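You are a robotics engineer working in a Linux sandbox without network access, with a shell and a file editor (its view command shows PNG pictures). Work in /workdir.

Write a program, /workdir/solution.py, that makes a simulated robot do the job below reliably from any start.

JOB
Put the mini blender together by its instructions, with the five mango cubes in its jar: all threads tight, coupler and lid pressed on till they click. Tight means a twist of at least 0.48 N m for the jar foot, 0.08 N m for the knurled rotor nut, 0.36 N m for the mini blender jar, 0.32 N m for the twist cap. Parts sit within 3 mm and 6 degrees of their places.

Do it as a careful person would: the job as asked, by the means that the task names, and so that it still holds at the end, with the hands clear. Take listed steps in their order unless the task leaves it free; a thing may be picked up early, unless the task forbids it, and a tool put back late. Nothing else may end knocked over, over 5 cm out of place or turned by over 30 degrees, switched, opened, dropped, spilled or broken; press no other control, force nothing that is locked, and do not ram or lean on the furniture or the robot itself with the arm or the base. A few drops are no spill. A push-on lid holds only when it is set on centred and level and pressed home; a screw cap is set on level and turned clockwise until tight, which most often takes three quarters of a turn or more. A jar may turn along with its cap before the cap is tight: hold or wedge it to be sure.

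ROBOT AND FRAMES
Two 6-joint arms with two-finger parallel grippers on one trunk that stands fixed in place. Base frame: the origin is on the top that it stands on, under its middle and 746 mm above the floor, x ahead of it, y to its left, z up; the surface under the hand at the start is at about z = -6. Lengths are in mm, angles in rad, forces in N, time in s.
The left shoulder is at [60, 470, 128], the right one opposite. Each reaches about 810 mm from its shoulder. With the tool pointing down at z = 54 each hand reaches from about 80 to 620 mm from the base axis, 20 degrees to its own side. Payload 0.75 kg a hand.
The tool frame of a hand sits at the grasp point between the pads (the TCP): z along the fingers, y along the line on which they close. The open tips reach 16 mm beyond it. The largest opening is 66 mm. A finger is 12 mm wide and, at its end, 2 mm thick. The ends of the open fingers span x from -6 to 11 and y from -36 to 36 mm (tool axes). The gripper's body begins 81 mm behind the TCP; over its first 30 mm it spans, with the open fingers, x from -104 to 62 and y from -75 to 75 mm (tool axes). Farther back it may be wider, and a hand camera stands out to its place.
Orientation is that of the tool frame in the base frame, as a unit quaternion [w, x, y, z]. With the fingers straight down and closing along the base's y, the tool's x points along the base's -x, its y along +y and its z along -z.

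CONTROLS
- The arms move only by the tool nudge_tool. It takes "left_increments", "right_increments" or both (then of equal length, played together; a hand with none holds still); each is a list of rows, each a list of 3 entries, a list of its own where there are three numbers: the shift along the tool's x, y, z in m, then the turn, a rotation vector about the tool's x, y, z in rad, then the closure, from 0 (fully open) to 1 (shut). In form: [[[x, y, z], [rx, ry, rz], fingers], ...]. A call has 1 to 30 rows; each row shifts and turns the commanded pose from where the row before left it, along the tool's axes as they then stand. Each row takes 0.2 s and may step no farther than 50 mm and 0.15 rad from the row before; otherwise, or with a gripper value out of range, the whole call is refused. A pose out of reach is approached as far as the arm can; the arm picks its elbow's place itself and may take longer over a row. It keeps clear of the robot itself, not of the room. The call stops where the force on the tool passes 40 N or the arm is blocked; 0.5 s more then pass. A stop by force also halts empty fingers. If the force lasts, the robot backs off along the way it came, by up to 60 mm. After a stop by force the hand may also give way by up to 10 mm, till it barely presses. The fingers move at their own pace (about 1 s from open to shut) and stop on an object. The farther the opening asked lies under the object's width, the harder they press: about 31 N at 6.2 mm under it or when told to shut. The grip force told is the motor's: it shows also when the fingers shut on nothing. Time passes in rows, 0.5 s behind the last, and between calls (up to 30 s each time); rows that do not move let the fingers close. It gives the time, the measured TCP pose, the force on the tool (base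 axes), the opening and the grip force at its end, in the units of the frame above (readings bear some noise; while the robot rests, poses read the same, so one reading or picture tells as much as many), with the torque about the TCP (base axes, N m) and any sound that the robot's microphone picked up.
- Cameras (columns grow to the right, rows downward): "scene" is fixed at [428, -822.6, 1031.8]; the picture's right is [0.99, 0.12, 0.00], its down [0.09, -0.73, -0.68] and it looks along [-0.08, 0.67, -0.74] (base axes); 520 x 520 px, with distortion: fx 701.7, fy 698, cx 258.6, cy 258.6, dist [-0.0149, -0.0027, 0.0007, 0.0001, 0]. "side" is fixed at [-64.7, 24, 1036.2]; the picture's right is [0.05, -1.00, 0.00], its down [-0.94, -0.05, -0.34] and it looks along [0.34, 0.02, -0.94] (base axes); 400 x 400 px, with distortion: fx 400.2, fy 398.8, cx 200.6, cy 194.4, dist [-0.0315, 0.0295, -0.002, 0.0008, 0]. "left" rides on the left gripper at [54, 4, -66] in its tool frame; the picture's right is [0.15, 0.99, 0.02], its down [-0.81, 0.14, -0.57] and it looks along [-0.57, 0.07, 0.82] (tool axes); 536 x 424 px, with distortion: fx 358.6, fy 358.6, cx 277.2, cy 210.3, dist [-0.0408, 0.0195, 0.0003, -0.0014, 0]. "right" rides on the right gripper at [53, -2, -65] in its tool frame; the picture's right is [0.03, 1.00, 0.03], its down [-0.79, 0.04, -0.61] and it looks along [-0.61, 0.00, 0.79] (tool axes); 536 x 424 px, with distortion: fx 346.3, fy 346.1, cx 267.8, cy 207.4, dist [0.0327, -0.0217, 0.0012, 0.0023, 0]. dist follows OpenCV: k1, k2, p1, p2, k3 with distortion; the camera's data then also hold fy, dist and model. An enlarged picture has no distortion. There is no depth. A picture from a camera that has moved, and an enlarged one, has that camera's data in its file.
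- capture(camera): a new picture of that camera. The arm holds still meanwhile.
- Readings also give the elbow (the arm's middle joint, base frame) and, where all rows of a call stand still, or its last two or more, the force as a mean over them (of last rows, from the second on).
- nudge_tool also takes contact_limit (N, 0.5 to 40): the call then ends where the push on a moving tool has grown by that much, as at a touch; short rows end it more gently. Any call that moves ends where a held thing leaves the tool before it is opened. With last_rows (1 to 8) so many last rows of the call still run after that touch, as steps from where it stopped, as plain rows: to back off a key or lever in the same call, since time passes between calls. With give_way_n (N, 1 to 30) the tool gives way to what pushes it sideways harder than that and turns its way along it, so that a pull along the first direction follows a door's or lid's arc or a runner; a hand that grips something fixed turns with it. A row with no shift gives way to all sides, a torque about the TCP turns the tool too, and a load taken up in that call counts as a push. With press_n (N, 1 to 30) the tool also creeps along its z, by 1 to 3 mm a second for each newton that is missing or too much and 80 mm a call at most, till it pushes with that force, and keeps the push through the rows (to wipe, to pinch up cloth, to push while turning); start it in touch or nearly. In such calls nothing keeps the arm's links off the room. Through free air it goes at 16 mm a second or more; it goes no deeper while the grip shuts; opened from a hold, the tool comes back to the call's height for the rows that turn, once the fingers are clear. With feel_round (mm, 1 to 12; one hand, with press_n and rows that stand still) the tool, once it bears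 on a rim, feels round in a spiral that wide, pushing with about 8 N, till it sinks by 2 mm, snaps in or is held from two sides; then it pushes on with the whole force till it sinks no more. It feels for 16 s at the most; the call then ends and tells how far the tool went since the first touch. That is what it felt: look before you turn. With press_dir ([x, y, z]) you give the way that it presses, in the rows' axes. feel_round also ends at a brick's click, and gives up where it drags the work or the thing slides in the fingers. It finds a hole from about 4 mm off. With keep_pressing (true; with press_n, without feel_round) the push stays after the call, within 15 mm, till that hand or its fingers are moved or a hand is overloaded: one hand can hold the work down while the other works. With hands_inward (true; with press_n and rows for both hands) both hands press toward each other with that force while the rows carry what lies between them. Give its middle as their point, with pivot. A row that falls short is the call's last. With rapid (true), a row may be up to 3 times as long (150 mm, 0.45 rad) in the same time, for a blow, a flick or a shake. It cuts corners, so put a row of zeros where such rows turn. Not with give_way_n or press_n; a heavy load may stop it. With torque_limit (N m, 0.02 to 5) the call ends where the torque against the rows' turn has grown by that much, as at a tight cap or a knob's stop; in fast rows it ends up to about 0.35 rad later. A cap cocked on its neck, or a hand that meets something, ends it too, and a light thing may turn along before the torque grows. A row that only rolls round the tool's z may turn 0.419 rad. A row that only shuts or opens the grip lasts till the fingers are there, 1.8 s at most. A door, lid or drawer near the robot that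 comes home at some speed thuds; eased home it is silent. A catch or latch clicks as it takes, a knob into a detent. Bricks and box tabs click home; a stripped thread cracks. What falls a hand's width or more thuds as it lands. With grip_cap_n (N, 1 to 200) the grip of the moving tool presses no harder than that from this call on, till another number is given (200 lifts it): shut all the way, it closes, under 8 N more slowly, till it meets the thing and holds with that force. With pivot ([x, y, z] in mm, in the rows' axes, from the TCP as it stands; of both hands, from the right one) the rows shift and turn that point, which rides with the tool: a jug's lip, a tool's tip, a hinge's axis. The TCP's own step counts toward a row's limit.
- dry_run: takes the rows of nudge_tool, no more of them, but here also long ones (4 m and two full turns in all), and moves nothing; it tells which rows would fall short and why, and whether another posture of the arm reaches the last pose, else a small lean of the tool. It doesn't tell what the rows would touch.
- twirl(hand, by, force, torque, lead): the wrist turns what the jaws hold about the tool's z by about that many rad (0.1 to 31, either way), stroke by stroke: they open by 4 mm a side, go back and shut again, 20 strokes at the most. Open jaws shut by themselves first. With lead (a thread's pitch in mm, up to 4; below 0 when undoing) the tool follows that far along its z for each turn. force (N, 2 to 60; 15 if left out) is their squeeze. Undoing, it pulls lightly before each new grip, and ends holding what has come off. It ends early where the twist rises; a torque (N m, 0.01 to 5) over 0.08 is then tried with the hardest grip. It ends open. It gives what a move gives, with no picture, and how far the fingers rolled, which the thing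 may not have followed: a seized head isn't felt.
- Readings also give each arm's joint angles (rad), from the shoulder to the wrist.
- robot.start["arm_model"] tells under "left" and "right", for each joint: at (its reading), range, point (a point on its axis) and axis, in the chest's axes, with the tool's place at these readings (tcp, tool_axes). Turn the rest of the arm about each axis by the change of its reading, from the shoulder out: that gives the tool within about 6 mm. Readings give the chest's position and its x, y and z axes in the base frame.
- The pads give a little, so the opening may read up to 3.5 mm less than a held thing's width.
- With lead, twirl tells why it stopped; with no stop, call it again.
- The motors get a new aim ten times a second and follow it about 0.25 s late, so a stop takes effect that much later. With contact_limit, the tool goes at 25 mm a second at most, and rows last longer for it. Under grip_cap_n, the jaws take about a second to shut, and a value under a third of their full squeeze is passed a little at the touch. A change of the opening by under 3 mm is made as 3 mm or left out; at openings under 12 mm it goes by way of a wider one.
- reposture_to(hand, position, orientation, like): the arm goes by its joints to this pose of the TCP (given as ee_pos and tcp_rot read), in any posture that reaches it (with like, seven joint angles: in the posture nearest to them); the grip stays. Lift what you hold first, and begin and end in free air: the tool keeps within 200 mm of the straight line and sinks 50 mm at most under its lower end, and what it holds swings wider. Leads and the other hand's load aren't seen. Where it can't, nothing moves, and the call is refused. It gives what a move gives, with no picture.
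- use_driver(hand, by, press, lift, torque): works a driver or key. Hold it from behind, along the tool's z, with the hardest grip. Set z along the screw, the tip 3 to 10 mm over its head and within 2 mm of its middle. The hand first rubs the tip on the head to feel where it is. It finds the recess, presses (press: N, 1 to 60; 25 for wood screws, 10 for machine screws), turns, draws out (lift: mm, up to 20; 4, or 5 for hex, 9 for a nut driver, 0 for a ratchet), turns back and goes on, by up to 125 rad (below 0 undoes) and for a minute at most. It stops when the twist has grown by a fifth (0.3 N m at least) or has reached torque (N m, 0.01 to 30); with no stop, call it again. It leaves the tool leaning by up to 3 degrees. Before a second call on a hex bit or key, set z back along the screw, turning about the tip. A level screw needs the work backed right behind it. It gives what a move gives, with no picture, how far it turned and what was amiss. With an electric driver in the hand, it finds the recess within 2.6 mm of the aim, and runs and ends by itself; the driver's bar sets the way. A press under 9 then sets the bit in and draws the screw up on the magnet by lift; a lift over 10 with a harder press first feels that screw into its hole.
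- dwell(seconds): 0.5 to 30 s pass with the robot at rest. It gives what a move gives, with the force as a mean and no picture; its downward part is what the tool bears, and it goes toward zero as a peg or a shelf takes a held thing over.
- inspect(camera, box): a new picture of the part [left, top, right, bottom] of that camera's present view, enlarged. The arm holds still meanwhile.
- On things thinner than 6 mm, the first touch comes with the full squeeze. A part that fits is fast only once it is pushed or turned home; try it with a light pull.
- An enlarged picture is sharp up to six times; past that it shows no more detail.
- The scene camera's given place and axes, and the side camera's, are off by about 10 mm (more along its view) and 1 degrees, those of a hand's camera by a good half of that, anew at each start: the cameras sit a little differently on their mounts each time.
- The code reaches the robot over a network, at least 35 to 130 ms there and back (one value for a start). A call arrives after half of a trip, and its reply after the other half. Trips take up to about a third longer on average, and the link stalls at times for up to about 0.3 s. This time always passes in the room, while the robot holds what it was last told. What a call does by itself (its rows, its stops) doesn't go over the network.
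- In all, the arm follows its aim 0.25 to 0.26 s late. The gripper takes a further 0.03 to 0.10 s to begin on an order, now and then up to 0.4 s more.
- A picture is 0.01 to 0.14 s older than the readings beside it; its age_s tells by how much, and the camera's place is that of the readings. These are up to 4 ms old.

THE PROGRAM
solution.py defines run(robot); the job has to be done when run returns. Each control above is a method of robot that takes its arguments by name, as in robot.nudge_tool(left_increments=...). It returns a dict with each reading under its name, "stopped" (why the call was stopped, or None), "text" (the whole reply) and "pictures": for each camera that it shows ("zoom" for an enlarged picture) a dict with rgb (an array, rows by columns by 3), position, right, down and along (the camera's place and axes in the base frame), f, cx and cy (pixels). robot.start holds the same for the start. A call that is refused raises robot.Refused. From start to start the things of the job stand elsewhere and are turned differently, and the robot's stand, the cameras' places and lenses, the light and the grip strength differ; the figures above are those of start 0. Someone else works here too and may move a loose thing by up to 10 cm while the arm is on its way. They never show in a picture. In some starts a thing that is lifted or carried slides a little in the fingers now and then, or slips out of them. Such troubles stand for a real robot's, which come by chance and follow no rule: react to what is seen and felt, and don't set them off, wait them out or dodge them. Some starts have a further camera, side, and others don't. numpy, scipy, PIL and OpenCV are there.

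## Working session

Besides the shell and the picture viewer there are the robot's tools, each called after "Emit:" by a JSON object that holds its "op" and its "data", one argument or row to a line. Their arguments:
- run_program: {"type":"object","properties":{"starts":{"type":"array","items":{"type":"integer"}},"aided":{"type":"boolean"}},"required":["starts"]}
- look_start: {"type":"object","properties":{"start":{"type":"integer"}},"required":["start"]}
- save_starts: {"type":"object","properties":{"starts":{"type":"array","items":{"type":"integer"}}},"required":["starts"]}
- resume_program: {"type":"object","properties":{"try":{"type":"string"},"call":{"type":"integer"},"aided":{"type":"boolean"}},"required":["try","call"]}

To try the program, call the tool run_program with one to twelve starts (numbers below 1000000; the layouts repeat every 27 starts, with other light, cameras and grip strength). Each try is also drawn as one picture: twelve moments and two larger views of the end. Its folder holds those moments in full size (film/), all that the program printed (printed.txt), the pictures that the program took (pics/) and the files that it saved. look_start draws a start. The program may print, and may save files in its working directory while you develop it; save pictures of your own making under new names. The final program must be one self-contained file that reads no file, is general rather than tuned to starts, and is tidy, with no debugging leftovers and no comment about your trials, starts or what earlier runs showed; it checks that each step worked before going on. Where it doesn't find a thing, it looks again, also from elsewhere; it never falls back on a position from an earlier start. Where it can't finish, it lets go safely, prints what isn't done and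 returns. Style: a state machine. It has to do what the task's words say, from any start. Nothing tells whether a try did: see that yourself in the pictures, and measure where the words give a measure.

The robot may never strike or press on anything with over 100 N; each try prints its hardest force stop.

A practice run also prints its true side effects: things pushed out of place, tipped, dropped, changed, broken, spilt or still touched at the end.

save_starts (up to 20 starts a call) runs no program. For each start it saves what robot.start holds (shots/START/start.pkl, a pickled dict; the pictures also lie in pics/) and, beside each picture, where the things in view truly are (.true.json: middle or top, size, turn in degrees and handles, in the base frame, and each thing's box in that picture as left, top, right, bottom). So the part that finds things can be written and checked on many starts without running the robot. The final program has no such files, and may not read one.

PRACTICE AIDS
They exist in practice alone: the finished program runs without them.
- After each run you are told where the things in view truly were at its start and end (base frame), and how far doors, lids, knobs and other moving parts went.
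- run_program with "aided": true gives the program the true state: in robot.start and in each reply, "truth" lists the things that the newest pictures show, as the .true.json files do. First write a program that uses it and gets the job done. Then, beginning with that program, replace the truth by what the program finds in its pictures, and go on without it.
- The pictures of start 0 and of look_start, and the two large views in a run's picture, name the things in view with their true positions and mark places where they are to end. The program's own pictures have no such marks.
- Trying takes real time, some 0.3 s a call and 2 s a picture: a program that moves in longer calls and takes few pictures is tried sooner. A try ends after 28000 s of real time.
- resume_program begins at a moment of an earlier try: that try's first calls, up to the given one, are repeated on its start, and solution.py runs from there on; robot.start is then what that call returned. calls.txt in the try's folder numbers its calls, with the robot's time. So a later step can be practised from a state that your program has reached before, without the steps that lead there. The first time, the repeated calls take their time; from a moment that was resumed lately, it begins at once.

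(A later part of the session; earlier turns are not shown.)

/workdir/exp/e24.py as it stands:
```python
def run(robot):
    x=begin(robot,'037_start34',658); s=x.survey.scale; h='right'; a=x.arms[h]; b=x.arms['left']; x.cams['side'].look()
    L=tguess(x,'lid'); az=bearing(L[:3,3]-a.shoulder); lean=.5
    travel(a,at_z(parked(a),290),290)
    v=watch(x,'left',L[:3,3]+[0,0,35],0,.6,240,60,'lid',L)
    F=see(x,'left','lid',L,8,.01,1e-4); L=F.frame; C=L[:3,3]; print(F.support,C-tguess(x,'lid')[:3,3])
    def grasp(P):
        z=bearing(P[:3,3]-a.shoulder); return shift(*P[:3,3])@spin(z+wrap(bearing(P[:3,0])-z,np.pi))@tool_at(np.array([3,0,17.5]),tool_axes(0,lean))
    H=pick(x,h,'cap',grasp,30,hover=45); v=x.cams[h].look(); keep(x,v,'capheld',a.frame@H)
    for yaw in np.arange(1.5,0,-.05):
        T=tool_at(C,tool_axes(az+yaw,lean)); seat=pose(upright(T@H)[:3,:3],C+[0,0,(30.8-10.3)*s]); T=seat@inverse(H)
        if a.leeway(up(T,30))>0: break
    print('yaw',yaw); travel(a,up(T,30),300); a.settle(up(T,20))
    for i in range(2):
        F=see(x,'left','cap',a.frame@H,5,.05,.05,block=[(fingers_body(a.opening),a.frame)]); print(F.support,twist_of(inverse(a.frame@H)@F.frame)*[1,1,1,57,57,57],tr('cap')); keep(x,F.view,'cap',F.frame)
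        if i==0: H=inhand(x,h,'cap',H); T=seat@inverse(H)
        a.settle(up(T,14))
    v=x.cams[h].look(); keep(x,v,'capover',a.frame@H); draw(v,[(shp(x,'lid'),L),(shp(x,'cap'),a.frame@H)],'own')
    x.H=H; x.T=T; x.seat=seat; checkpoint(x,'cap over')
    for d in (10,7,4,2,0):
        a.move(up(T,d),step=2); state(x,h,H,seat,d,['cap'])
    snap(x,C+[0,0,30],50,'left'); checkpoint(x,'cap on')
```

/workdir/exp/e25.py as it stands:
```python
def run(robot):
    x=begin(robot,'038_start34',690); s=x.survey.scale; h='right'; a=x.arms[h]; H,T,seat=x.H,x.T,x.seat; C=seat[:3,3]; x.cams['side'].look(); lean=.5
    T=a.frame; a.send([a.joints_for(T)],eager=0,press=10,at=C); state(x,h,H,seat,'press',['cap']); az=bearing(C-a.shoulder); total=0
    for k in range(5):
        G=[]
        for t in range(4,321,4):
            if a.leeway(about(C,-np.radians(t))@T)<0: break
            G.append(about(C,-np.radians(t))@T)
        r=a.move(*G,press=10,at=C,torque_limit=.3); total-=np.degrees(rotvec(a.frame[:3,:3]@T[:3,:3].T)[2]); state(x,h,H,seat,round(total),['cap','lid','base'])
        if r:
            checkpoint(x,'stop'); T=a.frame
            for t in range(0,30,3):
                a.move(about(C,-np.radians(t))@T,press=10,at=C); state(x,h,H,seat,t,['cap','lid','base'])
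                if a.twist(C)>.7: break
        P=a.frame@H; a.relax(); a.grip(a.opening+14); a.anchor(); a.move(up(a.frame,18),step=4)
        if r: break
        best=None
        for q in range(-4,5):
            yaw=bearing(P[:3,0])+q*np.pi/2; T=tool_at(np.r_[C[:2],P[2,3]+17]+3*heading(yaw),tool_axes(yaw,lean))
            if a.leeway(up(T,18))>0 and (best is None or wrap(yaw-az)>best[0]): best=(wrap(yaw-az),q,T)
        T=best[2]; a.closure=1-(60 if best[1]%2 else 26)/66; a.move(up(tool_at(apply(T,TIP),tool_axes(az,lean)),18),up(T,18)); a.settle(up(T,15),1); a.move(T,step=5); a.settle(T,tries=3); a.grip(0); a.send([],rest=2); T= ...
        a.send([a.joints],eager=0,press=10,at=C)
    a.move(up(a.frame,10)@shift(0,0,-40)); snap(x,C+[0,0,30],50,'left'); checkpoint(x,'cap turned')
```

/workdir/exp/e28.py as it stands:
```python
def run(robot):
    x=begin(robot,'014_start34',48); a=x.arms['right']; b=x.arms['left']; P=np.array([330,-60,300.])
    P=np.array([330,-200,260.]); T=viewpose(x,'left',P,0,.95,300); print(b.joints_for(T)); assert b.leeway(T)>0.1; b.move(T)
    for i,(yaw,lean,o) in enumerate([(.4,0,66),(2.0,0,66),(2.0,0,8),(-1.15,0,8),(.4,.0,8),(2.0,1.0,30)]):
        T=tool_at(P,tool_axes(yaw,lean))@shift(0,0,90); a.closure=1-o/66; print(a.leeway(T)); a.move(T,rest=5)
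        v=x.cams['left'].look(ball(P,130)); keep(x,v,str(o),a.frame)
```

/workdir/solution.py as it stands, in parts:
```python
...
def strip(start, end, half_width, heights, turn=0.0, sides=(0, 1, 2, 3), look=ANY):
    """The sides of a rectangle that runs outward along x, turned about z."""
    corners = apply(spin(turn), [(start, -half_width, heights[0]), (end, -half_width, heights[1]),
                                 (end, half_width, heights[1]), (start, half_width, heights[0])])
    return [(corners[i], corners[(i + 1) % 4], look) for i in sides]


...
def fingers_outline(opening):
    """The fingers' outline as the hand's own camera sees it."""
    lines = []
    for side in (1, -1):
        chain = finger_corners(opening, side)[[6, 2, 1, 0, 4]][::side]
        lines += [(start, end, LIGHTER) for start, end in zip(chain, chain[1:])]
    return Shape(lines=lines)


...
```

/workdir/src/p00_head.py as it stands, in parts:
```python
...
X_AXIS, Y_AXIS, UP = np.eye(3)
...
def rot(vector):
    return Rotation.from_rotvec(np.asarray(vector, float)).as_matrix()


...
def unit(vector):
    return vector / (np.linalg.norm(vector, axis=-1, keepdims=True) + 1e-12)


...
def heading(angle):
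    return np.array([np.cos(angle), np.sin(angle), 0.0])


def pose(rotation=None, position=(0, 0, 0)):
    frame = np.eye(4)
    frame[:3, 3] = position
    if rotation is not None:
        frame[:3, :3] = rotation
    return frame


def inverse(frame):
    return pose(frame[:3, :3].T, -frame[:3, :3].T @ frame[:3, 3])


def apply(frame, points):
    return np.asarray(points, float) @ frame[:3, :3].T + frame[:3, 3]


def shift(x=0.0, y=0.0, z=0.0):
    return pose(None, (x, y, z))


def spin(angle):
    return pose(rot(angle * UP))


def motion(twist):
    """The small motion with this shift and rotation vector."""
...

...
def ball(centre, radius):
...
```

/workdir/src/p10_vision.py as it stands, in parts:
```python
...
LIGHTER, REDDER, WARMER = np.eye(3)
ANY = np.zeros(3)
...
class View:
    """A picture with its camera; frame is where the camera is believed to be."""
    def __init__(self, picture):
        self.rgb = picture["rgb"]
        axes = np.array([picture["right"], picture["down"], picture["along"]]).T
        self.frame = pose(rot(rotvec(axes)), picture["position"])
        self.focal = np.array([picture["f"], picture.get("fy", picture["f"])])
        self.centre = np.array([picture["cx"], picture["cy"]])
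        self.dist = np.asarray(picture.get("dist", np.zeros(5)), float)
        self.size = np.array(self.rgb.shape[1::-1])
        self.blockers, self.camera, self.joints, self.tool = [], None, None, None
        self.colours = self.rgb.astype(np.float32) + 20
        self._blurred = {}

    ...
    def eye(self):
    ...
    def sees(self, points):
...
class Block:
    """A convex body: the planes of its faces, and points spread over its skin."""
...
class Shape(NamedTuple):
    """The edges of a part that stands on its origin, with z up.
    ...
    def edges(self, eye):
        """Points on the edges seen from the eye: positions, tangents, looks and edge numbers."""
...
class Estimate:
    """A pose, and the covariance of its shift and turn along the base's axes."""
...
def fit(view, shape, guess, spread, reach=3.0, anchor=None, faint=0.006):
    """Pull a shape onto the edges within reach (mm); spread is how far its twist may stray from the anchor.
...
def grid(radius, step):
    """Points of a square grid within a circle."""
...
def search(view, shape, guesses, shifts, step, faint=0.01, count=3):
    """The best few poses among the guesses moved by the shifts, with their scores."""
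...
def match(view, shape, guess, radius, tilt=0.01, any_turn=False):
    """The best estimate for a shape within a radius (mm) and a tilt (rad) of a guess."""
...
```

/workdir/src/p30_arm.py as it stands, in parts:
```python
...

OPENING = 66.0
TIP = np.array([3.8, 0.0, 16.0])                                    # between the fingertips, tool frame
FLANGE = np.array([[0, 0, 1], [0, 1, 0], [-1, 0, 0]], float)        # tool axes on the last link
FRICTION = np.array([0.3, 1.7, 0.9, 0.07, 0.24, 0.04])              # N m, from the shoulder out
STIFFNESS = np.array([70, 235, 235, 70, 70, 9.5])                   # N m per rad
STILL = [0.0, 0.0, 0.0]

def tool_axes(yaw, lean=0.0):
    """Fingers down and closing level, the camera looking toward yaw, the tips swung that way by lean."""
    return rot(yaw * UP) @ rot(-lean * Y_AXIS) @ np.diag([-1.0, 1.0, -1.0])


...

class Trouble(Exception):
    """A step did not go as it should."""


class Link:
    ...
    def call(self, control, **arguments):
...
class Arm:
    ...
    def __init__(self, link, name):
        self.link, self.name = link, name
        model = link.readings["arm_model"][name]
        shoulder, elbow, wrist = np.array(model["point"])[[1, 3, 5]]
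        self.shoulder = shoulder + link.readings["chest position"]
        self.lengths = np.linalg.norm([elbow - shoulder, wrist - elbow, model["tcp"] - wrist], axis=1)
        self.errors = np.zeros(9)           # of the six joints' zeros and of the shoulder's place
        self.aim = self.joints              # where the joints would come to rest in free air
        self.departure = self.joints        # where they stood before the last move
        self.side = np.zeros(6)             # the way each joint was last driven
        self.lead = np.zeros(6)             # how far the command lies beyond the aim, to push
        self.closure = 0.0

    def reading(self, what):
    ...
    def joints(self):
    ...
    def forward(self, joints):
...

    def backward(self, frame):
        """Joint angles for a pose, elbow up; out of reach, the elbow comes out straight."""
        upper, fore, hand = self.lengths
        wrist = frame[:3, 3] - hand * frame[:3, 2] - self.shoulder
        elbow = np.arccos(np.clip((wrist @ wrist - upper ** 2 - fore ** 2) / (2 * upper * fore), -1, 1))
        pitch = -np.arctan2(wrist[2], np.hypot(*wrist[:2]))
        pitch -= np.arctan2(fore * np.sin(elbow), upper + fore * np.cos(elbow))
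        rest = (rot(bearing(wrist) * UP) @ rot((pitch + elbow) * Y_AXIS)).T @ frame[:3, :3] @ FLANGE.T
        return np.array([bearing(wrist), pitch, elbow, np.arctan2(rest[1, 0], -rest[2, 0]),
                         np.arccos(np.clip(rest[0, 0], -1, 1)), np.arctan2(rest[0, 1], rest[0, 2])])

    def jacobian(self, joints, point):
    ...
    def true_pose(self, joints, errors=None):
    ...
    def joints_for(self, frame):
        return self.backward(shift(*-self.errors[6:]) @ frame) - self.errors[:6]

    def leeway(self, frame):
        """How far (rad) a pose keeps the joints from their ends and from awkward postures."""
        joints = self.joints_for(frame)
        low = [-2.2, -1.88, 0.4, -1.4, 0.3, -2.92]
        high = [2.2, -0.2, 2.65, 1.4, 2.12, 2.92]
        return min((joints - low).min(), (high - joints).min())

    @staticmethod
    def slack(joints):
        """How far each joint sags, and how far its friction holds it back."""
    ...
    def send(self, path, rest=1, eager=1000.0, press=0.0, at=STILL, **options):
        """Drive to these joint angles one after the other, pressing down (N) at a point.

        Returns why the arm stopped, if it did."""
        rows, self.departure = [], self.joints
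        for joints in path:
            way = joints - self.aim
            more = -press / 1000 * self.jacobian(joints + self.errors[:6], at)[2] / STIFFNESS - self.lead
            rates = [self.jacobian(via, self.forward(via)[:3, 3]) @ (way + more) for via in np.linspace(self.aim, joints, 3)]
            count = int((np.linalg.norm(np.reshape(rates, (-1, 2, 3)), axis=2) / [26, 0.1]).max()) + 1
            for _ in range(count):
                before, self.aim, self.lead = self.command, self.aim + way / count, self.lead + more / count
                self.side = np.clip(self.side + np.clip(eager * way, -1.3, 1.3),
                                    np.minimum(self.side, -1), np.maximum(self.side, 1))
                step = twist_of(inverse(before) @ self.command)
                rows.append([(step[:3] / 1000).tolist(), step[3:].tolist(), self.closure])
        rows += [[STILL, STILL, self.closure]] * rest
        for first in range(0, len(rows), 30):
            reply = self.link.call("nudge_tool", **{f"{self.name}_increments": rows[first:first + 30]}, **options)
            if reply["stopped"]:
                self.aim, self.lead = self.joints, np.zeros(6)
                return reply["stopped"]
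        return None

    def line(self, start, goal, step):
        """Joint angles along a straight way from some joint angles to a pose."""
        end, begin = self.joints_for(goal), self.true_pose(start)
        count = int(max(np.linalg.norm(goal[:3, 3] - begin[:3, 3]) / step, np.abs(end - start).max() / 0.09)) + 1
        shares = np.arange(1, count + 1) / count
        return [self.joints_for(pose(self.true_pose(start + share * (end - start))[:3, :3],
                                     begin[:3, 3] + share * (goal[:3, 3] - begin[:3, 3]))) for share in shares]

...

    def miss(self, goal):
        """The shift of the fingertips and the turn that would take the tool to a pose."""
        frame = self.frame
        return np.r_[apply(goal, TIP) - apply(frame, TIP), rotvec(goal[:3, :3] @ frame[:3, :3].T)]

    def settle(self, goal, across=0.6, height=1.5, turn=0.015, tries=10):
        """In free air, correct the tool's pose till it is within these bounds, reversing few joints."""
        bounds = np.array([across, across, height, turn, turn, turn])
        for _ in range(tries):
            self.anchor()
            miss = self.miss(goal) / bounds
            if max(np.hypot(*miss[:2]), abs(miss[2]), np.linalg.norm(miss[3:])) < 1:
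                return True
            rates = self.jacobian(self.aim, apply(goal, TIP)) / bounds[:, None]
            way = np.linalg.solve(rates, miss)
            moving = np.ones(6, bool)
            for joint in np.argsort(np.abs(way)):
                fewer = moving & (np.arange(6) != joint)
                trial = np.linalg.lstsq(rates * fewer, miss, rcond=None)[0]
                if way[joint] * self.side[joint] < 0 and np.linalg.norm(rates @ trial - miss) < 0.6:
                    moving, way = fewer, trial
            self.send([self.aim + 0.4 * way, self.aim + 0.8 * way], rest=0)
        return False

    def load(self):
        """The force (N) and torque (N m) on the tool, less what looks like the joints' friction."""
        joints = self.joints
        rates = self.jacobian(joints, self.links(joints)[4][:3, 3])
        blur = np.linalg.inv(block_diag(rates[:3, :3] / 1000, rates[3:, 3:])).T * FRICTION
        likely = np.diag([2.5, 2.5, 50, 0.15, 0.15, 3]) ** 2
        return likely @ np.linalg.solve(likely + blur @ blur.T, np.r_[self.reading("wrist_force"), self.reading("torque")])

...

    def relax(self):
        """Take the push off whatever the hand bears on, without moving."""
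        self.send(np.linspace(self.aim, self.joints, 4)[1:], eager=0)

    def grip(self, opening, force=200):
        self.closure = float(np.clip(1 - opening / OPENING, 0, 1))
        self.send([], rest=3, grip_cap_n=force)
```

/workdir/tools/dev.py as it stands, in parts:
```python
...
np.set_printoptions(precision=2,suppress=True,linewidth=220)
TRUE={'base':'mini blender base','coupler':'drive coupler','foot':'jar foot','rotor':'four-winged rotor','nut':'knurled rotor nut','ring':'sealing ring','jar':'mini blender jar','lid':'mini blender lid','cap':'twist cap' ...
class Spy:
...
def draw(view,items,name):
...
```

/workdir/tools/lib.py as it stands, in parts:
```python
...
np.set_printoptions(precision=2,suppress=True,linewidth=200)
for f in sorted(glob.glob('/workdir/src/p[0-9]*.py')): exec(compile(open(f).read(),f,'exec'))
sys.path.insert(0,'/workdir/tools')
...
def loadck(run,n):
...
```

View /tmp/m.png

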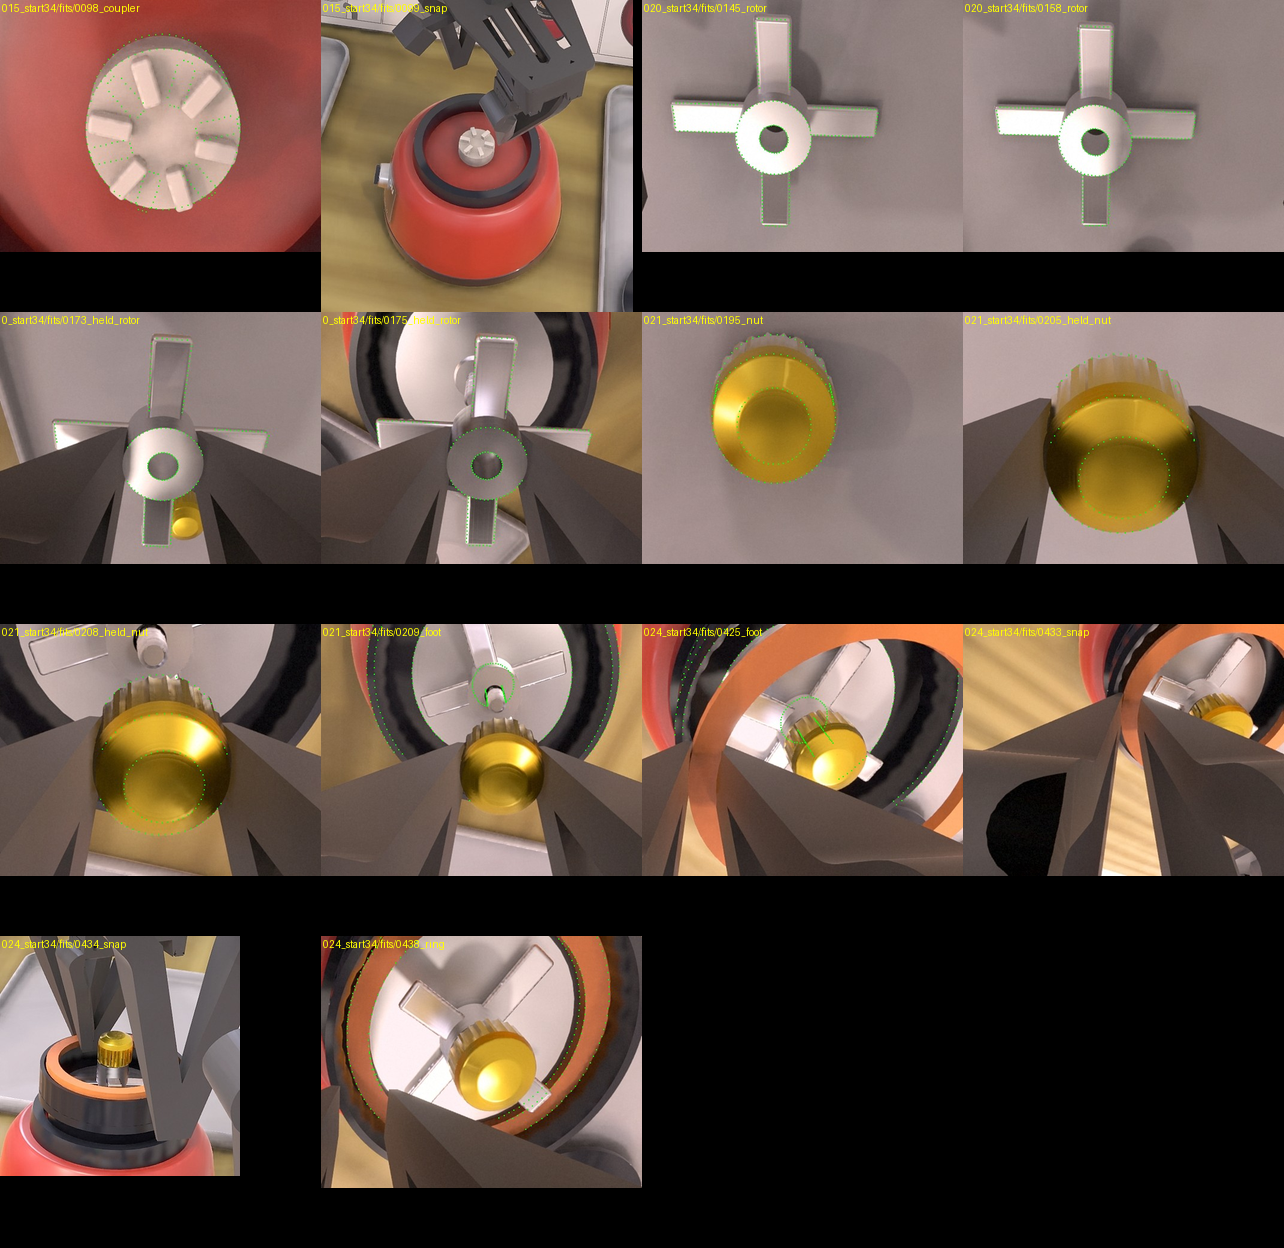

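```bash
cd /workdir && cat > src/p20_shapes.py <<'E'
# ---------------------------------------------------------------- the hand

OPENING = 66.0
TIP = np.array([3.8, 0.0, 16.0])            # between the fingertips, in the tool frame


def tool_axes(yaw, lean=0.0):
    """Fingers down and closing level, the camera looking toward yaw, the tips swung that way by lean."""
    return rot(yaw * UP) @ rot(-lean * Y_AXIS) @ np.diag([-1.0, 1.0, -1.0])


def tool_at(tip, axes):
    return pose(axes, tip - axes @ TIP)


def backed(tool, way=40.0):
    return tool @ shift(z=-way)


def cuboid(low, high):
    return np.stack(np.meshgrid(*zip(low, high)), -1).reshape(-1, 3).astype(float)


def drum(radius, bottom, top, sides=48):
    return np.array([radius * heading(2 * np.pi * k / sides) + z * UP for k in range(sides) for z in (bottom, top)])


def finger_corners(opening, side):
    """One finger in the tool frame: four corners for each section, from its tip to its root."""
    sections = [(16, -1.1, 8.65, -0.25, 1.3), (-24, -16.2, 16.75, 4.1, 18.7), (-55, -27, 26, 6, 29),
                (-80, -16, 22, 6, 28)]
    return np.array([(x, side * (y + opening / 2), z) for z, x0, x1, y0, y1 in sections
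                     for x, y in ((x0, y0), (x1, y0), (x1, y1), (x0, y1))])


def fingers_outline(opening):
    """The fingers' outline as the hand's own camera sees it."""
    lines = []
    for side in (1, -1):
        chain = finger_corners(opening, side)[[6, 2, 1, 0, 4]][::side]
        lines += [(start, end, LIGHTER) for start, end in zip(chain, chain[1:])]
    return Shape(lines=lines)


@lru_cache(maxsize=None)
def fingers(opening):
    return [Block(finger_corners(opening, side), 1.0) for side in (1, -1)]


def spread_in_bore(radius, depth, lean, farthest=40.0):
    """How far ahead of a bore's axis the fingertips have most room at a depth, and the opening that fills it."""
    corners = finger_corners(0, 1)
    outer = (np.linspace(corners[[2, 3]], corners[[6, 7]], 41), np.linspace(corners[[6, 7]], corners[[10, 11]], 32))
    points = (np.vstack(outer).reshape(-1, 3) - TIP) @ tool_axes(0, lean).T
    points = points[points[:, 2] < depth]
    ahead = np.linspace(-farthest, farthest, 161)
    room = (np.sqrt(np.maximum(radius ** 2 - (points[:, 0] + ahead[:, None]) ** 2, 0)) - points[:, 1]).min(1)
    return ahead[room.argmax()], 2 * room.max()


HAND_BODY = [Block(cuboid((-20, -76, -106), (36, 76, -80))),        # the fingers' rail
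             Block(cuboid((-108, -23, -134), (-28, 23, -92))),      # the housing on its back
             Block(cuboid((30, -12, -92), (64, 12, -68))),          # the camera
             Block(cuboid((-32, -32, -235), (28, 32, -106)))]       # the wrist


# ---------------------------------------------------------------- the parts at their mean size

class Grip(NamedTuple):
    """A way to take a part, with the fingers closing along its y or spreading in a bore."""

    width: float                            # of what lies between the fingers, or of the bore
    tip: float                              # the fingertips' height on the part
    top: float                              # the upper edge of the gripped faces
    yaws: tuple = tuple(range(0, 360, 5))   # the turns of the hand about the part that will do, in degrees
    aside: float = 0.0                      # how far from the part's axis it is taken
    spare: float = 14.0                     # the room left for the fingers to come in
    force: float = 200.0
    inside: bool = False
    least_lean: float = -1.0

    def hold(self, lean, scale):
        """The tool's pose on the part, and the opening that it is held with."""
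        tip = self.tip * scale + 4.9 * abs(np.sin(lean))
        depth = self.top * scale - tip
        ahead, opening = depth / 2 * np.tan(lean), self.width * scale
        if self.inside:
            ahead, opening = spread_in_bore(opening / 2, depth, lean)
        return tool_at(np.array([ahead, self.aside * scale, tip]), tool_axes(0, lean)), opening

    def loosened(self, opening):
        return float(np.clip(opening + (-self.spare if self.inside else self.spare), 0, OPENING))

    def holds(self, opening, expected):
        if self.inside:
            return expected - 9 < opening < min(expected + 9, OPENING - 0.7)
        return max(expected - 4.5, 2.5) < opening < expected + 3


class Part:
    """A kind of part. Heights are those of its bottom.

    seat:    above the base's bottom, once it is home
    rests:   above that, when it is set in but not yet fastened
    entry:   above that, when it has missed its opening
    levels:  above the table, where it may lie at first
    twist:   the torque (N m) that makes it tight, with some to spare
    turn:    about how far (rad) it has to be turned
    carries: whether the next parts are lined up by it
    """

    def __init__(self, name, shape, outline, grips=(), seat=0.0, rests=0.0, entry=0.0, levels=(TRAY,),
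                 fastening="lay", twist=0.0, turn=0.0, carries=False):
        self.name, self.shape, self.grips, self.levels = name, shape, grips, levels
        self.body, self.height = Block(outline), outline[:, 2].max()
        self.reach = np.hypot(*outline[:, :2].T).max()
        self.seat, self.rests, self.entry = seat, rests, entry
        self.fastening, self.twist, self.turn, self.carries = fastening, twist, turn, carries


def section(*corners):
    return [start + end for start, end in zip(corners, corners[1:])]


def strip(start, end, half_width, heights, turn=0.0, sides=(0, 1, 2, 3)):
    """The sides of a rectangle that runs outward along x, turned about z."""
    corners = apply(spin(turn), [(start, -half_width, heights[0]), (end, -half_width, heights[1]),
                                 (end, half_width, heights[1]), (start, half_width, heights[0])])
    return [(corners[i], corners[(i + 1) % 4], ANY) for i in sides]


def rounded(low, high, radius):
    """The corners of a cuboid with rounded edges."""
    out = unit(np.array(list(product((-1, -0.5, -0.01, 0.01, 0.5, 1), repeat=3))))
    return np.where(out > 0, np.subtract(high, radius), np.add(low, radius)) + radius * out


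BASE = Part(
    "base",
    Shape(walls=section((0, 84.6), (35.9, 84.6), (37.9, 96.2), (43.8, 96.2), (45.1, 84.6), (52, 83), (58, 72),
                        (61.7, 55), (67.3, 18), (67.3, 8)),
          rings=[(43.8, 96.2, ANY), (37.9, 96.2, ANY), (45.1, 84.6, LIGHTER), (35.9, 84.6, -LIGHTER),
                 (3.65, 92.1, REDDER), (67.3, 8, ANY)]),
    np.vstack([drum(78, 0, 55, 12), drum(48, 0, 97, 12)]), carries=True)
COUPLER = Part(
    "coupler",
    Shape(walls=section((0, 11.9), (12.5, 11.9), (12.5, 0)),
          rings=[(12.5, 11.9, ANY), (12.5, 0, ANY)],
          lines=[line for k in range(6) for line in strip(5.35, 11.95, 1.37, (15.25, 15.25), k * np.pi / 3)],
          period=np.pi / 3),
    drum(13, 0, 15.3, 12), [Grip(25, 4.5, 11.9)], seat=85.3, rests=1.2, entry=6.8, fastening="press")
FOOT = Part(
    "jar foot",
    Shape(walls=section((0, 50), (2.9, 49), (2.9, 25), (7.4, 25), (7.4, 22.2), (37, 22.2), (37, 33), (38.8, 37.5),
                        (41.1, 37.5), (40.5, 17), (35.6, 11), (35.6, 0)),
          rings=[(41.1, 37.5, ANY), (38.8, 37.5, ANY), (29, 22.2, -LIGHTER), (7.4, 25, ANY), (40.5, 17, ANY),
                 (35.6, 0, LIGHTER)],
          flanks=[(2.9, 27, 2.9, 48, ANY)]),
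    np.vstack([drum(42, 0, 37.5, 12), [(0, 0, 50)]]), [Grip(76, 24.5, 37.5, inside=True, least_lean=0.4)],
    seat=85.3, rests=1.4, entry=10.9, fastening="screw", twist=0.62, turn=1.9, carries=True)
ROTOR = Part(
    "rotor",
    Shape(walls=section((3.3, 15.4), (8.7, 15.4), (8.7, 0)),
          rings=[(8.7, 15.4, ANY), (3.3, 15.4, LIGHTER)],
          lines=[line for turn in (0, np.pi) for line in strip(8.7, 24.3, 3.55, (8.6, 13.8), turn, (0, 1, 2))
                 + strip(8.7, 25.8, 3.55, (2.2, 2.2), turn + np.pi / 2, (0, 1, 2))],
          period=np.pi),
    drum(26, 0, 15.4, 12), [Grip(17.4, 5.5, 15.4, (0, 20, 160, 180, 200, 340))], seat=112.4, entry=23.5)
NUT = Part(
    "rotor nut",
    Shape(walls=section((0, 15.9), (5.2, 15.9), (8.9, 13.3), (9.1, 0)),
          rings=[(8.9, 13.3, ANY), (5.2, 15.9, ANY), (9.1, 0, ANY)],
          flanks=[(9.1, 0, 8.9, 13.3, ANY)]),
    drum(9.5, 0, 15.9, 12), [Grip(18.2, 4, 13.3, force=27)], seat=128, rests=6.3, entry=8.3, levels=(TRAY, BOARD),
    fastening="screw", twist=0.12, turn=43)
RING = Part(
    "sealing ring",
    Shape(walls=section((30.1, 0), (30.1, 4), (36.2, 4), (36.2, 0)),
          rings=[(36.2, 4, ANY), (36.2, 0, -WARMER), (30.1, 4, ANY), (30.1, 0, WARMER)]),
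    drum(37, 0, 4, 12), [Grip(6.1, -1, 4, (75, 90, 105, 255, 270, 285), aside=33.2, spare=9)],
    seat=109.1, rests=17, entry=17, levels=(RACK, TRAY))
JAR = Part(
    "jar",
    Shape(rings=[(44.25, 130, -LIGHTER), (41.35, 130, LIGHTER), (35.6, 0, ANY), (32.5, 0, ANY)],
          flanks=[(42.2, 40, 44.25, 128, ANY)],
          rods=[((47, 0, 113), (62, 0, 113), 6, LIGHTER), ((76.4, 0, 98), (76.4, 0, 72), 6, LIGHTER),
                ((62, 0, 55.3), (47, 0, 55.3), 6, LIGHTER)],
          period=2 * np.pi, enough=0.35),
    np.vstack([drum(45, 0, 130, 12), cuboid((70, -6, 50), (83, 6, 119))]),
    [Grip(82.4, 103, 130, spare=16, inside=True)],
    seat=113.1, rests=3.3, entry=9.7, fastening="screw", twist=0.48, turn=5.4, carries=True)
CUBE = Part(
    "mango cube",
    Shape(lumps=[(rounded((-10.2, -10.2, 0), (10.2, 10.2, 20.4), 2.8), -(REDDER + WARMER) / 1.4)],
          period=np.pi / 2),
    cuboid((-10.4, -10.4, 0), (10.4, 10.4, 20.7)), [Grip(20.5, 7, 20.7, (0, 90, 180, 270), force=4)],
    seat=JAR.seat + JAR.height, levels=(BOARD, TRAY, 0.0), fastening="fill")
LID = Part(
    "lid",
    Shape(walls=section((21.9, 5), (21.9, 30.8), (26.5, 30.8), (26.8, 14.4), (47.13, 14.4), (47.13, 9.9), (40, 9.9),
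                        (40, 0)),
          rings=[(47.13, 14.4, ANY), (47.13, 9.9, LIGHTER), (26.5, 30.8, ANY), (21.9, 30.8, ANY), (26.8, 14.4, ANY)]),
    np.vstack([drum(48, 0, 14.4, 12), drum(27, 0, 30.8, 12)]), [Grip(53, 17.5, 30.8)],
    seat=233.6, rests=1.5, entry=9.5, fastening="press", carries=True)
CAP = Part(
    "twist cap",
    Shape(lumps=[(drum(25, 10.3, 13.5), -LIGHTER), (drum(19.9, 0, 10.3), -LIGHTER),
                 (rounded((-20, -3.8, 13.5), (20, 3.8, 26.8), 1.2), -LIGHTER)],
          period=np.pi, enough=0.45),
    np.vstack([drum(25.5, 0, 13.5, 12), cuboid((-20, -4, 13), (20, 4, 26.8))]),
    [Grip(7.6, 15.5, 26.8, (0, 180)), Grip(39.5, 15.5, 26.8, (90, 270), spare=12)],
    seat=254.8, rests=3, entry=9.6, fastening="screw", twist=0.44, turn=1.7)

STEPS = [COUPLER, FOOT, ROTOR, NUT, RING, JAR] + [CUBE] * 5 + [LID, CAP]


E
python3 - <<'E'
s=open('src/p20_shapes.py').read()
s=s.replace('''class Grip(NamedTuple):''','''TRAY, BOARD, RACK = 4.0, 11.5, 27.9         # what they lie on, above the table


class Grip(NamedTuple):''')
open('src/p20_shapes.py','w').write(s)

s=open('src/p30_arm.py').read()
s=s.replace('''OPENING = 66.0
TIP = np.array([3.8, 0.0, 16.0])                                    # between the fingertips, tool frame
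''','')
a=s.index('def tool_axes'); b=s.index('class Trouble')
s=s[:a]+s[b:]
s=s.replace('''    def backward(self, frame):
        """Joint angles for a pose, elbow up; out of reach, the elbow comes out straight."""''','''    def backward(self, frame, least_elbow=0.0):
        """Joint angles for a pose, elbow up, or for the nearest pose with the elbow bent enough."""''')
s=s.replace('''        elbow = np.arccos(np.clip((wrist @ wrist - upper ** 2 - fore ** 2) / (2 * upper * fore), -1, 1))
''','''        elbow = np.arccos(np.clip((wrist @ wrist - upper ** 2 - fore ** 2) / (2 * upper * fore), -1, 1))
        elbow = max(elbow, least_elbow)
''')
s=s.replace("self.backward(shift(*-self.errors[6:]) @ frame) -","self.backward(shift(*-self.errors[6:]) @ frame, 0.3) -")
s=s.replace('''        low = [-2.2, -1.88, 0.4, -1.4, 0.3, -2.92]
        high = [2.2, -0.2, 2.65, 1.4, 2.12, 2.92]
        return min((joints - low).min(), (high - joints).min())
''','''        low = [-2.2, -2.0, 0.38, -1.4, 0.3, -2.9]
        high = [2.2, -0.2, 2.65, 1.4, 2.12, 2.9]
        elbow_out = np.cos(joints[1]) * np.sin(joints[0]) * np.sign(self.shoulder[1])
        return min((joints - low).min(), (high - joints).min(), 0.25 - elbow_out)
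''')
s=s.replace('''                self.aim, self.lead = self.joints, np.zeros(6)
''','''                self.aim, self.lead, self.side = self.joints, np.zeros(6), np.divide(*self.slack(self.joints))
''')
a=s.index('    def line(self'); b=s.index('    def miss(self')
s=s[:a]+'''    def route(self, goals, step=26.0):
        """Joint angles along straight ways through some poses."""
        path = [self.aim]
        for goal in goals:
            start, end = path[-1], self.joints_for(goal)
            begin, finish = self.true_pose(start)[:3, 3], self.true_pose(end)[:3, 3]
            count = int(max(np.linalg.norm(finish - begin) / step, np.abs(end - start).max() / 0.09)) + 1
            for share in np.arange(1, count + 1) / count:
                axes = self.true_pose(start + share * (end - start))[:3, :3]
                path.append(self.joints_for(pose(axes, begin + share * (finish - begin))))
        return path[1:]

    def go(self, path, **options):
        """Drive along a way on which nothing should be met."""
        stopped = self.send(path, **options)
        if stopped:
            raise Trouble(stopped)

    def move(self, goal, step=26.0):
        self.go(self.route([goal], step))

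'''+s[b:]
s=s.replace("self.send([self.aim + 0.4 * way, self.aim + 0.8 * way], rest=0)","self.go([self.aim + 0.4 * way, self.aim + 0.8 * way], rest=0)")
s=s.replace("                return True\n","                break\n").replace("        return False\n\n    def load","\n    def load")
a=s.index('    def load(self'); b=s.index('    def relax(self')
load=s[a:b]; s=s[:a]+s[b:]
s=s.replace('FRICTION = np.array([0.3, 1.7, 0.9, 0.07, 0.24, 0.04])              # N m, from the shoulder out\n','')
s=s.replace('''        self.closure = 0.0
''','''        self.jaws = OPENING                 # the opening asked for
''')
s=s.replace("        rows, self.departure = [], self.joints\n","        rows, closure, self.departure = [], float(1 - self.jaws / OPENING), self.joints\n").replace("self.closure]","closure]")
s=s.replace('''        self.closure = float(np.clip(1 - opening / OPENING, 0, 1))
        self.send([], rest=3, grip_cap_n=force)
''','''        self.jaws = opening
        self.send([], rest=5, grip_cap_n=force)
''')
s=s.replace('''            rates = [self.jacobian(via, self.forward(via)[:3, 3]) @ (way + more) for via in np.linspace(self.aim, joints, 3)]
''','''            rates = [self.jacobian(via, self.forward(via)[:3, 3]) @ (way + more)
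                     for via in np.linspace(self.aim, joints, 3)]
''')
open('src/p30_arm.py','w').write(s.rstrip()+'\n\n\n')
open('/tmp/load.txt','w').write(load)
E
cat > src/p40_survey.py <<'E'
# ---------------------------------------------------------------- the hand cameras and self-calibration

class Camera:
    """The camera that rides on an arm."""

    def __init__(self, arm, other_arm):
        self.arm, self.other_arm = arm, other_arm
        self.lens = View(arm.link.robot.start["pictures"][arm.name])
        self.given = inverse(arm.read_pose) @ self.lens.frame       # its pose in the tool frame, as told
        self.mount = self.given
        self.errors = np.zeros(6)

    def place(self, joints, errors=None, arm_errors=None):
        return self.arm.true_pose(joints, arm_errors) @ motion(self.errors if errors is None else errors) @ self.mount

    def covers(self, points):
        """The share of some points that lie within its picture."""
        self.lens.frame = self.place(self.arm.joints)
        return self.lens.sees(points).mean()

    def look(self, points=None):
        """A new view: the whole picture, or the part around some points, enlarged."""
        if points is None:
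            picture = self.arm.link.call("capture", camera=self.arm.name)["pictures"][self.arm.name]
        else:
            picture = self.arm.link.call("inspect", camera=self.arm.name, box=self.box(points))["pictures"]["zoom"]
        view = View(picture)
        view.frame = self.place(self.arm.joints)
        view.blockers = [(finger, arm.frame) for arm in (self.arm, self.other_arm) for finger in fingers(arm.opening)]
        view.blockers += [(block, self.other_arm.frame) for block in HAND_BODY]
        return view

    def box(self, points):
        self.lens.frame = self.place(self.arm.joints)
        size = self.lens.size
        pixels = np.clip(self.lens.pixels(points), 0, size)
        half = size / 2 * np.clip((np.ptp(pixels, axis=0) / size).max(), 1 / 6, 1)
        middle = np.clip((pixels.min(0) + pixels.max(0)) / 2, half, size - half)
        return [int(round(edge)) for edge in np.r_[middle - half, middle + half]]

    def look_for(self, shape, guess, radius, tilt=0.01, any_turn=False, behind=()):
        """Where a shape is near a guess. If it is not seen there, the estimate has no support and tells nothing."""
        points = apply(guess, shape.points)
        if self.covers(points) > 0.25:
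            if any_turn:
                points = apply(guess, drum(shape.radius, 0, shape.points[:, 2].max()))
            view = self.look(np.vstack([points + margin for margin in ball(0, radius + 3)]))
            view.blockers += behind
            found = match(view, shape, guess, radius, tilt, any_turn)
            #D seen(self, view, shape, guess, found, radius, tilt, any_turn)
            if found.support > shape.enough:
                return found
        return Estimate(guess, [1e3] * 6)

    def find_mount(self):
        """Place the camera by the outline of the open fingers; returns the covariance left, or None."""
        view = self.look()
        view.frame, view.blockers = self.given, []
        outline, spread = fingers_outline(self.arm.opening), np.array([5, 5, 8, 0.007, 0.007, 0.007])
        depths = [shift(*depth * view.frame[:3, 2]) for depth in np.arange(-27, 28, 3)]
        starts = search(view, outline, depths, grid(18, 1) @ view.frame[:3, :3].T, 1, 0.03, 6)
        fits = [fit(view, outline, start, spread, anchor=np.eye(4), faint=0.01) for _, start in starts]
        frame, information, support, _ = max(fits, key=lambda found: found[2])
        #D log('mount', self.arm.name, round(support, 2), frame[:3, 3]); draw(view, [(outline, frame)], 'mount')
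        if support < 0.88:
            return None
        self.mount = inverse(frame) @ self.given
        return np.linalg.inv(information / 4 + np.diag(spread ** -2.0)) + np.diag([0.3, 0.1, 0.3, 0, 0, 0]) ** 2


class Survey:
    """Least squares over sightings of upright parts, for the errors of the arms and cameras,
    the size of the parts and the places where they stand."""

    def __init__(self, arms):
        self.sightings, self.slots = [], {}
        self.values, self.expected, self.prior = np.zeros(0), np.zeros(0), np.zeros((0, 0))
        self.unknown("scale", [1.0], np.diag([0.025]) ** 2)
        for arm in arms:
            self.unknown(arm, np.zeros(9), np.diag([0.014, 0.008, 0.01, 0.05, 0.05, 0.05, 3, 3, 2]) ** 2)

    def unknown(self, key, value, covariance):
        self.slots[key] = len(self.values) + np.arange(len(value))
        self.values, self.expected = np.r_[self.values, value], np.r_[self.expected, value]
        self.prior = block_diag(self.prior, np.linalg.inv(covariance))

    def __getitem__(self, key):
        return self.values[self.slots[key]]

    @property
    def scale(self):
        return self["scale"][0]

    @staticmethod
    def misfit(sighting, values):
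        """How far a sighted part is from standing upright at its landmark."""
        seen = sighting["seen"]
        camera = sighting["camera"].place(sighting["joints"], values[4:10], values[10:])
        frame = camera @ pose(seen[:3, :3], seen[:3, 3] * values[0])
        return np.r_[frame[:3, 3] - values[1:4], -frame[1, 2], frame[0, 2]]

    def linearise(self, sighting):
        values = self.values[sighting["slots"]]
        here = self.misfit(sighting, values)
        sighting["rates"] = np.array([self.misfit(sighting, values + 1e-5 * axis) - here
                                      for axis in np.eye(len(values))]).T / 1e-5

    def add(self, landmark, camera, found):
        """Take in what a camera has just seen; False if it does not agree with the sightings so far."""
        if landmark not in self.slots:
            self.unknown(landmark, found.place, np.eye(3) * 100 ** 2)
        seen, noise = inverse(camera.place(camera.arm.joints)) @ found.frame, found.doubt[:5, :5]
        slots = np.concatenate([self.slots[key] for key in ("scale", landmark, camera, camera.arm)])
        sighting = dict(camera=camera, joints=camera.arm.joints, slots=slots, weight=np.linalg.inv(noise),
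                        seen=pose(seen[:3, :3], seen[:3, 3] / self.scale))
        self.linearise(sighting)
        doubt = np.linalg.inv(self.normal_equations()[0])[np.ix_(slots, slots)]
        misfit = self.misfit(sighting, self.values[slots])
        if misfit @ np.linalg.solve(sighting["rates"] @ doubt @ sighting["rates"].T + noise, misfit) > 40:
            return False
        self.sightings.append(sighting)
        self.solve()
        self.linearise(sighting)
        return True

    def forget(self, landmark):
        """Its sightings so far still count, but it may stand elsewhere from now on."""
        self.slots.pop(landmark, None)

    def normal_equations(self):
        matrix, pull = self.prior.copy(), self.prior @ (self.expected - self.values)
        for sighting in self.sightings:
            slots, rates = sighting["slots"], sighting["rates"]
            misfit = self.misfit(sighting, self.values[slots])
            weight = sighting["weight"] / np.sqrt(1 + misfit @ sighting["weight"] @ misfit / 10)
            matrix[np.ix_(slots, slots)] += rates.T @ weight @ rates
            pull[slots] -= rates.T @ weight @ misfit
        return matrix, pull

    def solve(self):
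        for _ in range(4):
            self.values = self.values + np.linalg.solve(*self.normal_equations())
        for key in self.slots:
            if isinstance(key, (Arm, Camera)):
                key.errors = self[key]


E
sed -i 's/        self.blockers, self.camera, self.joints, self.tool = \[\], None, None, None/        self.blockers = []                  # bodies that hide things, with their poses/' src/p10_vision.py
python3 - <<'E'
# is the picture's camera pose consistent with the last reply's joints?
import pickle,glob,numpy as np,json
exec(open('/workdir/old/tools1/lib.py').read().replace('/workdir/src/','/workdir/old/src1/'))
x=loadck('014_start34',48)
import os
for run in('037_start34','038_start34'):
    P=sorted(glob.glob(f'/workdir/runs/{run}/pics/*.json')); print([os.path.basename(p) for p in P][:30])
E
```

```text
['685_side.json', '686_side.json', '687_zoom.json', '691_zoom.json', '698_zoom.json', '708_zoom.json', '716_zoom.json', '717_right.json', '733_zoom.json']
['734_zoom.json', '735_side.json', '738_zoom.json', '739_zoom.json', '741_zoom.json', '749_zoom.json', '750_right.json', '755_zoom.json', '756_zoom.json', '759_zoom.json', '760_right.json', '766_zoom.json']
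```

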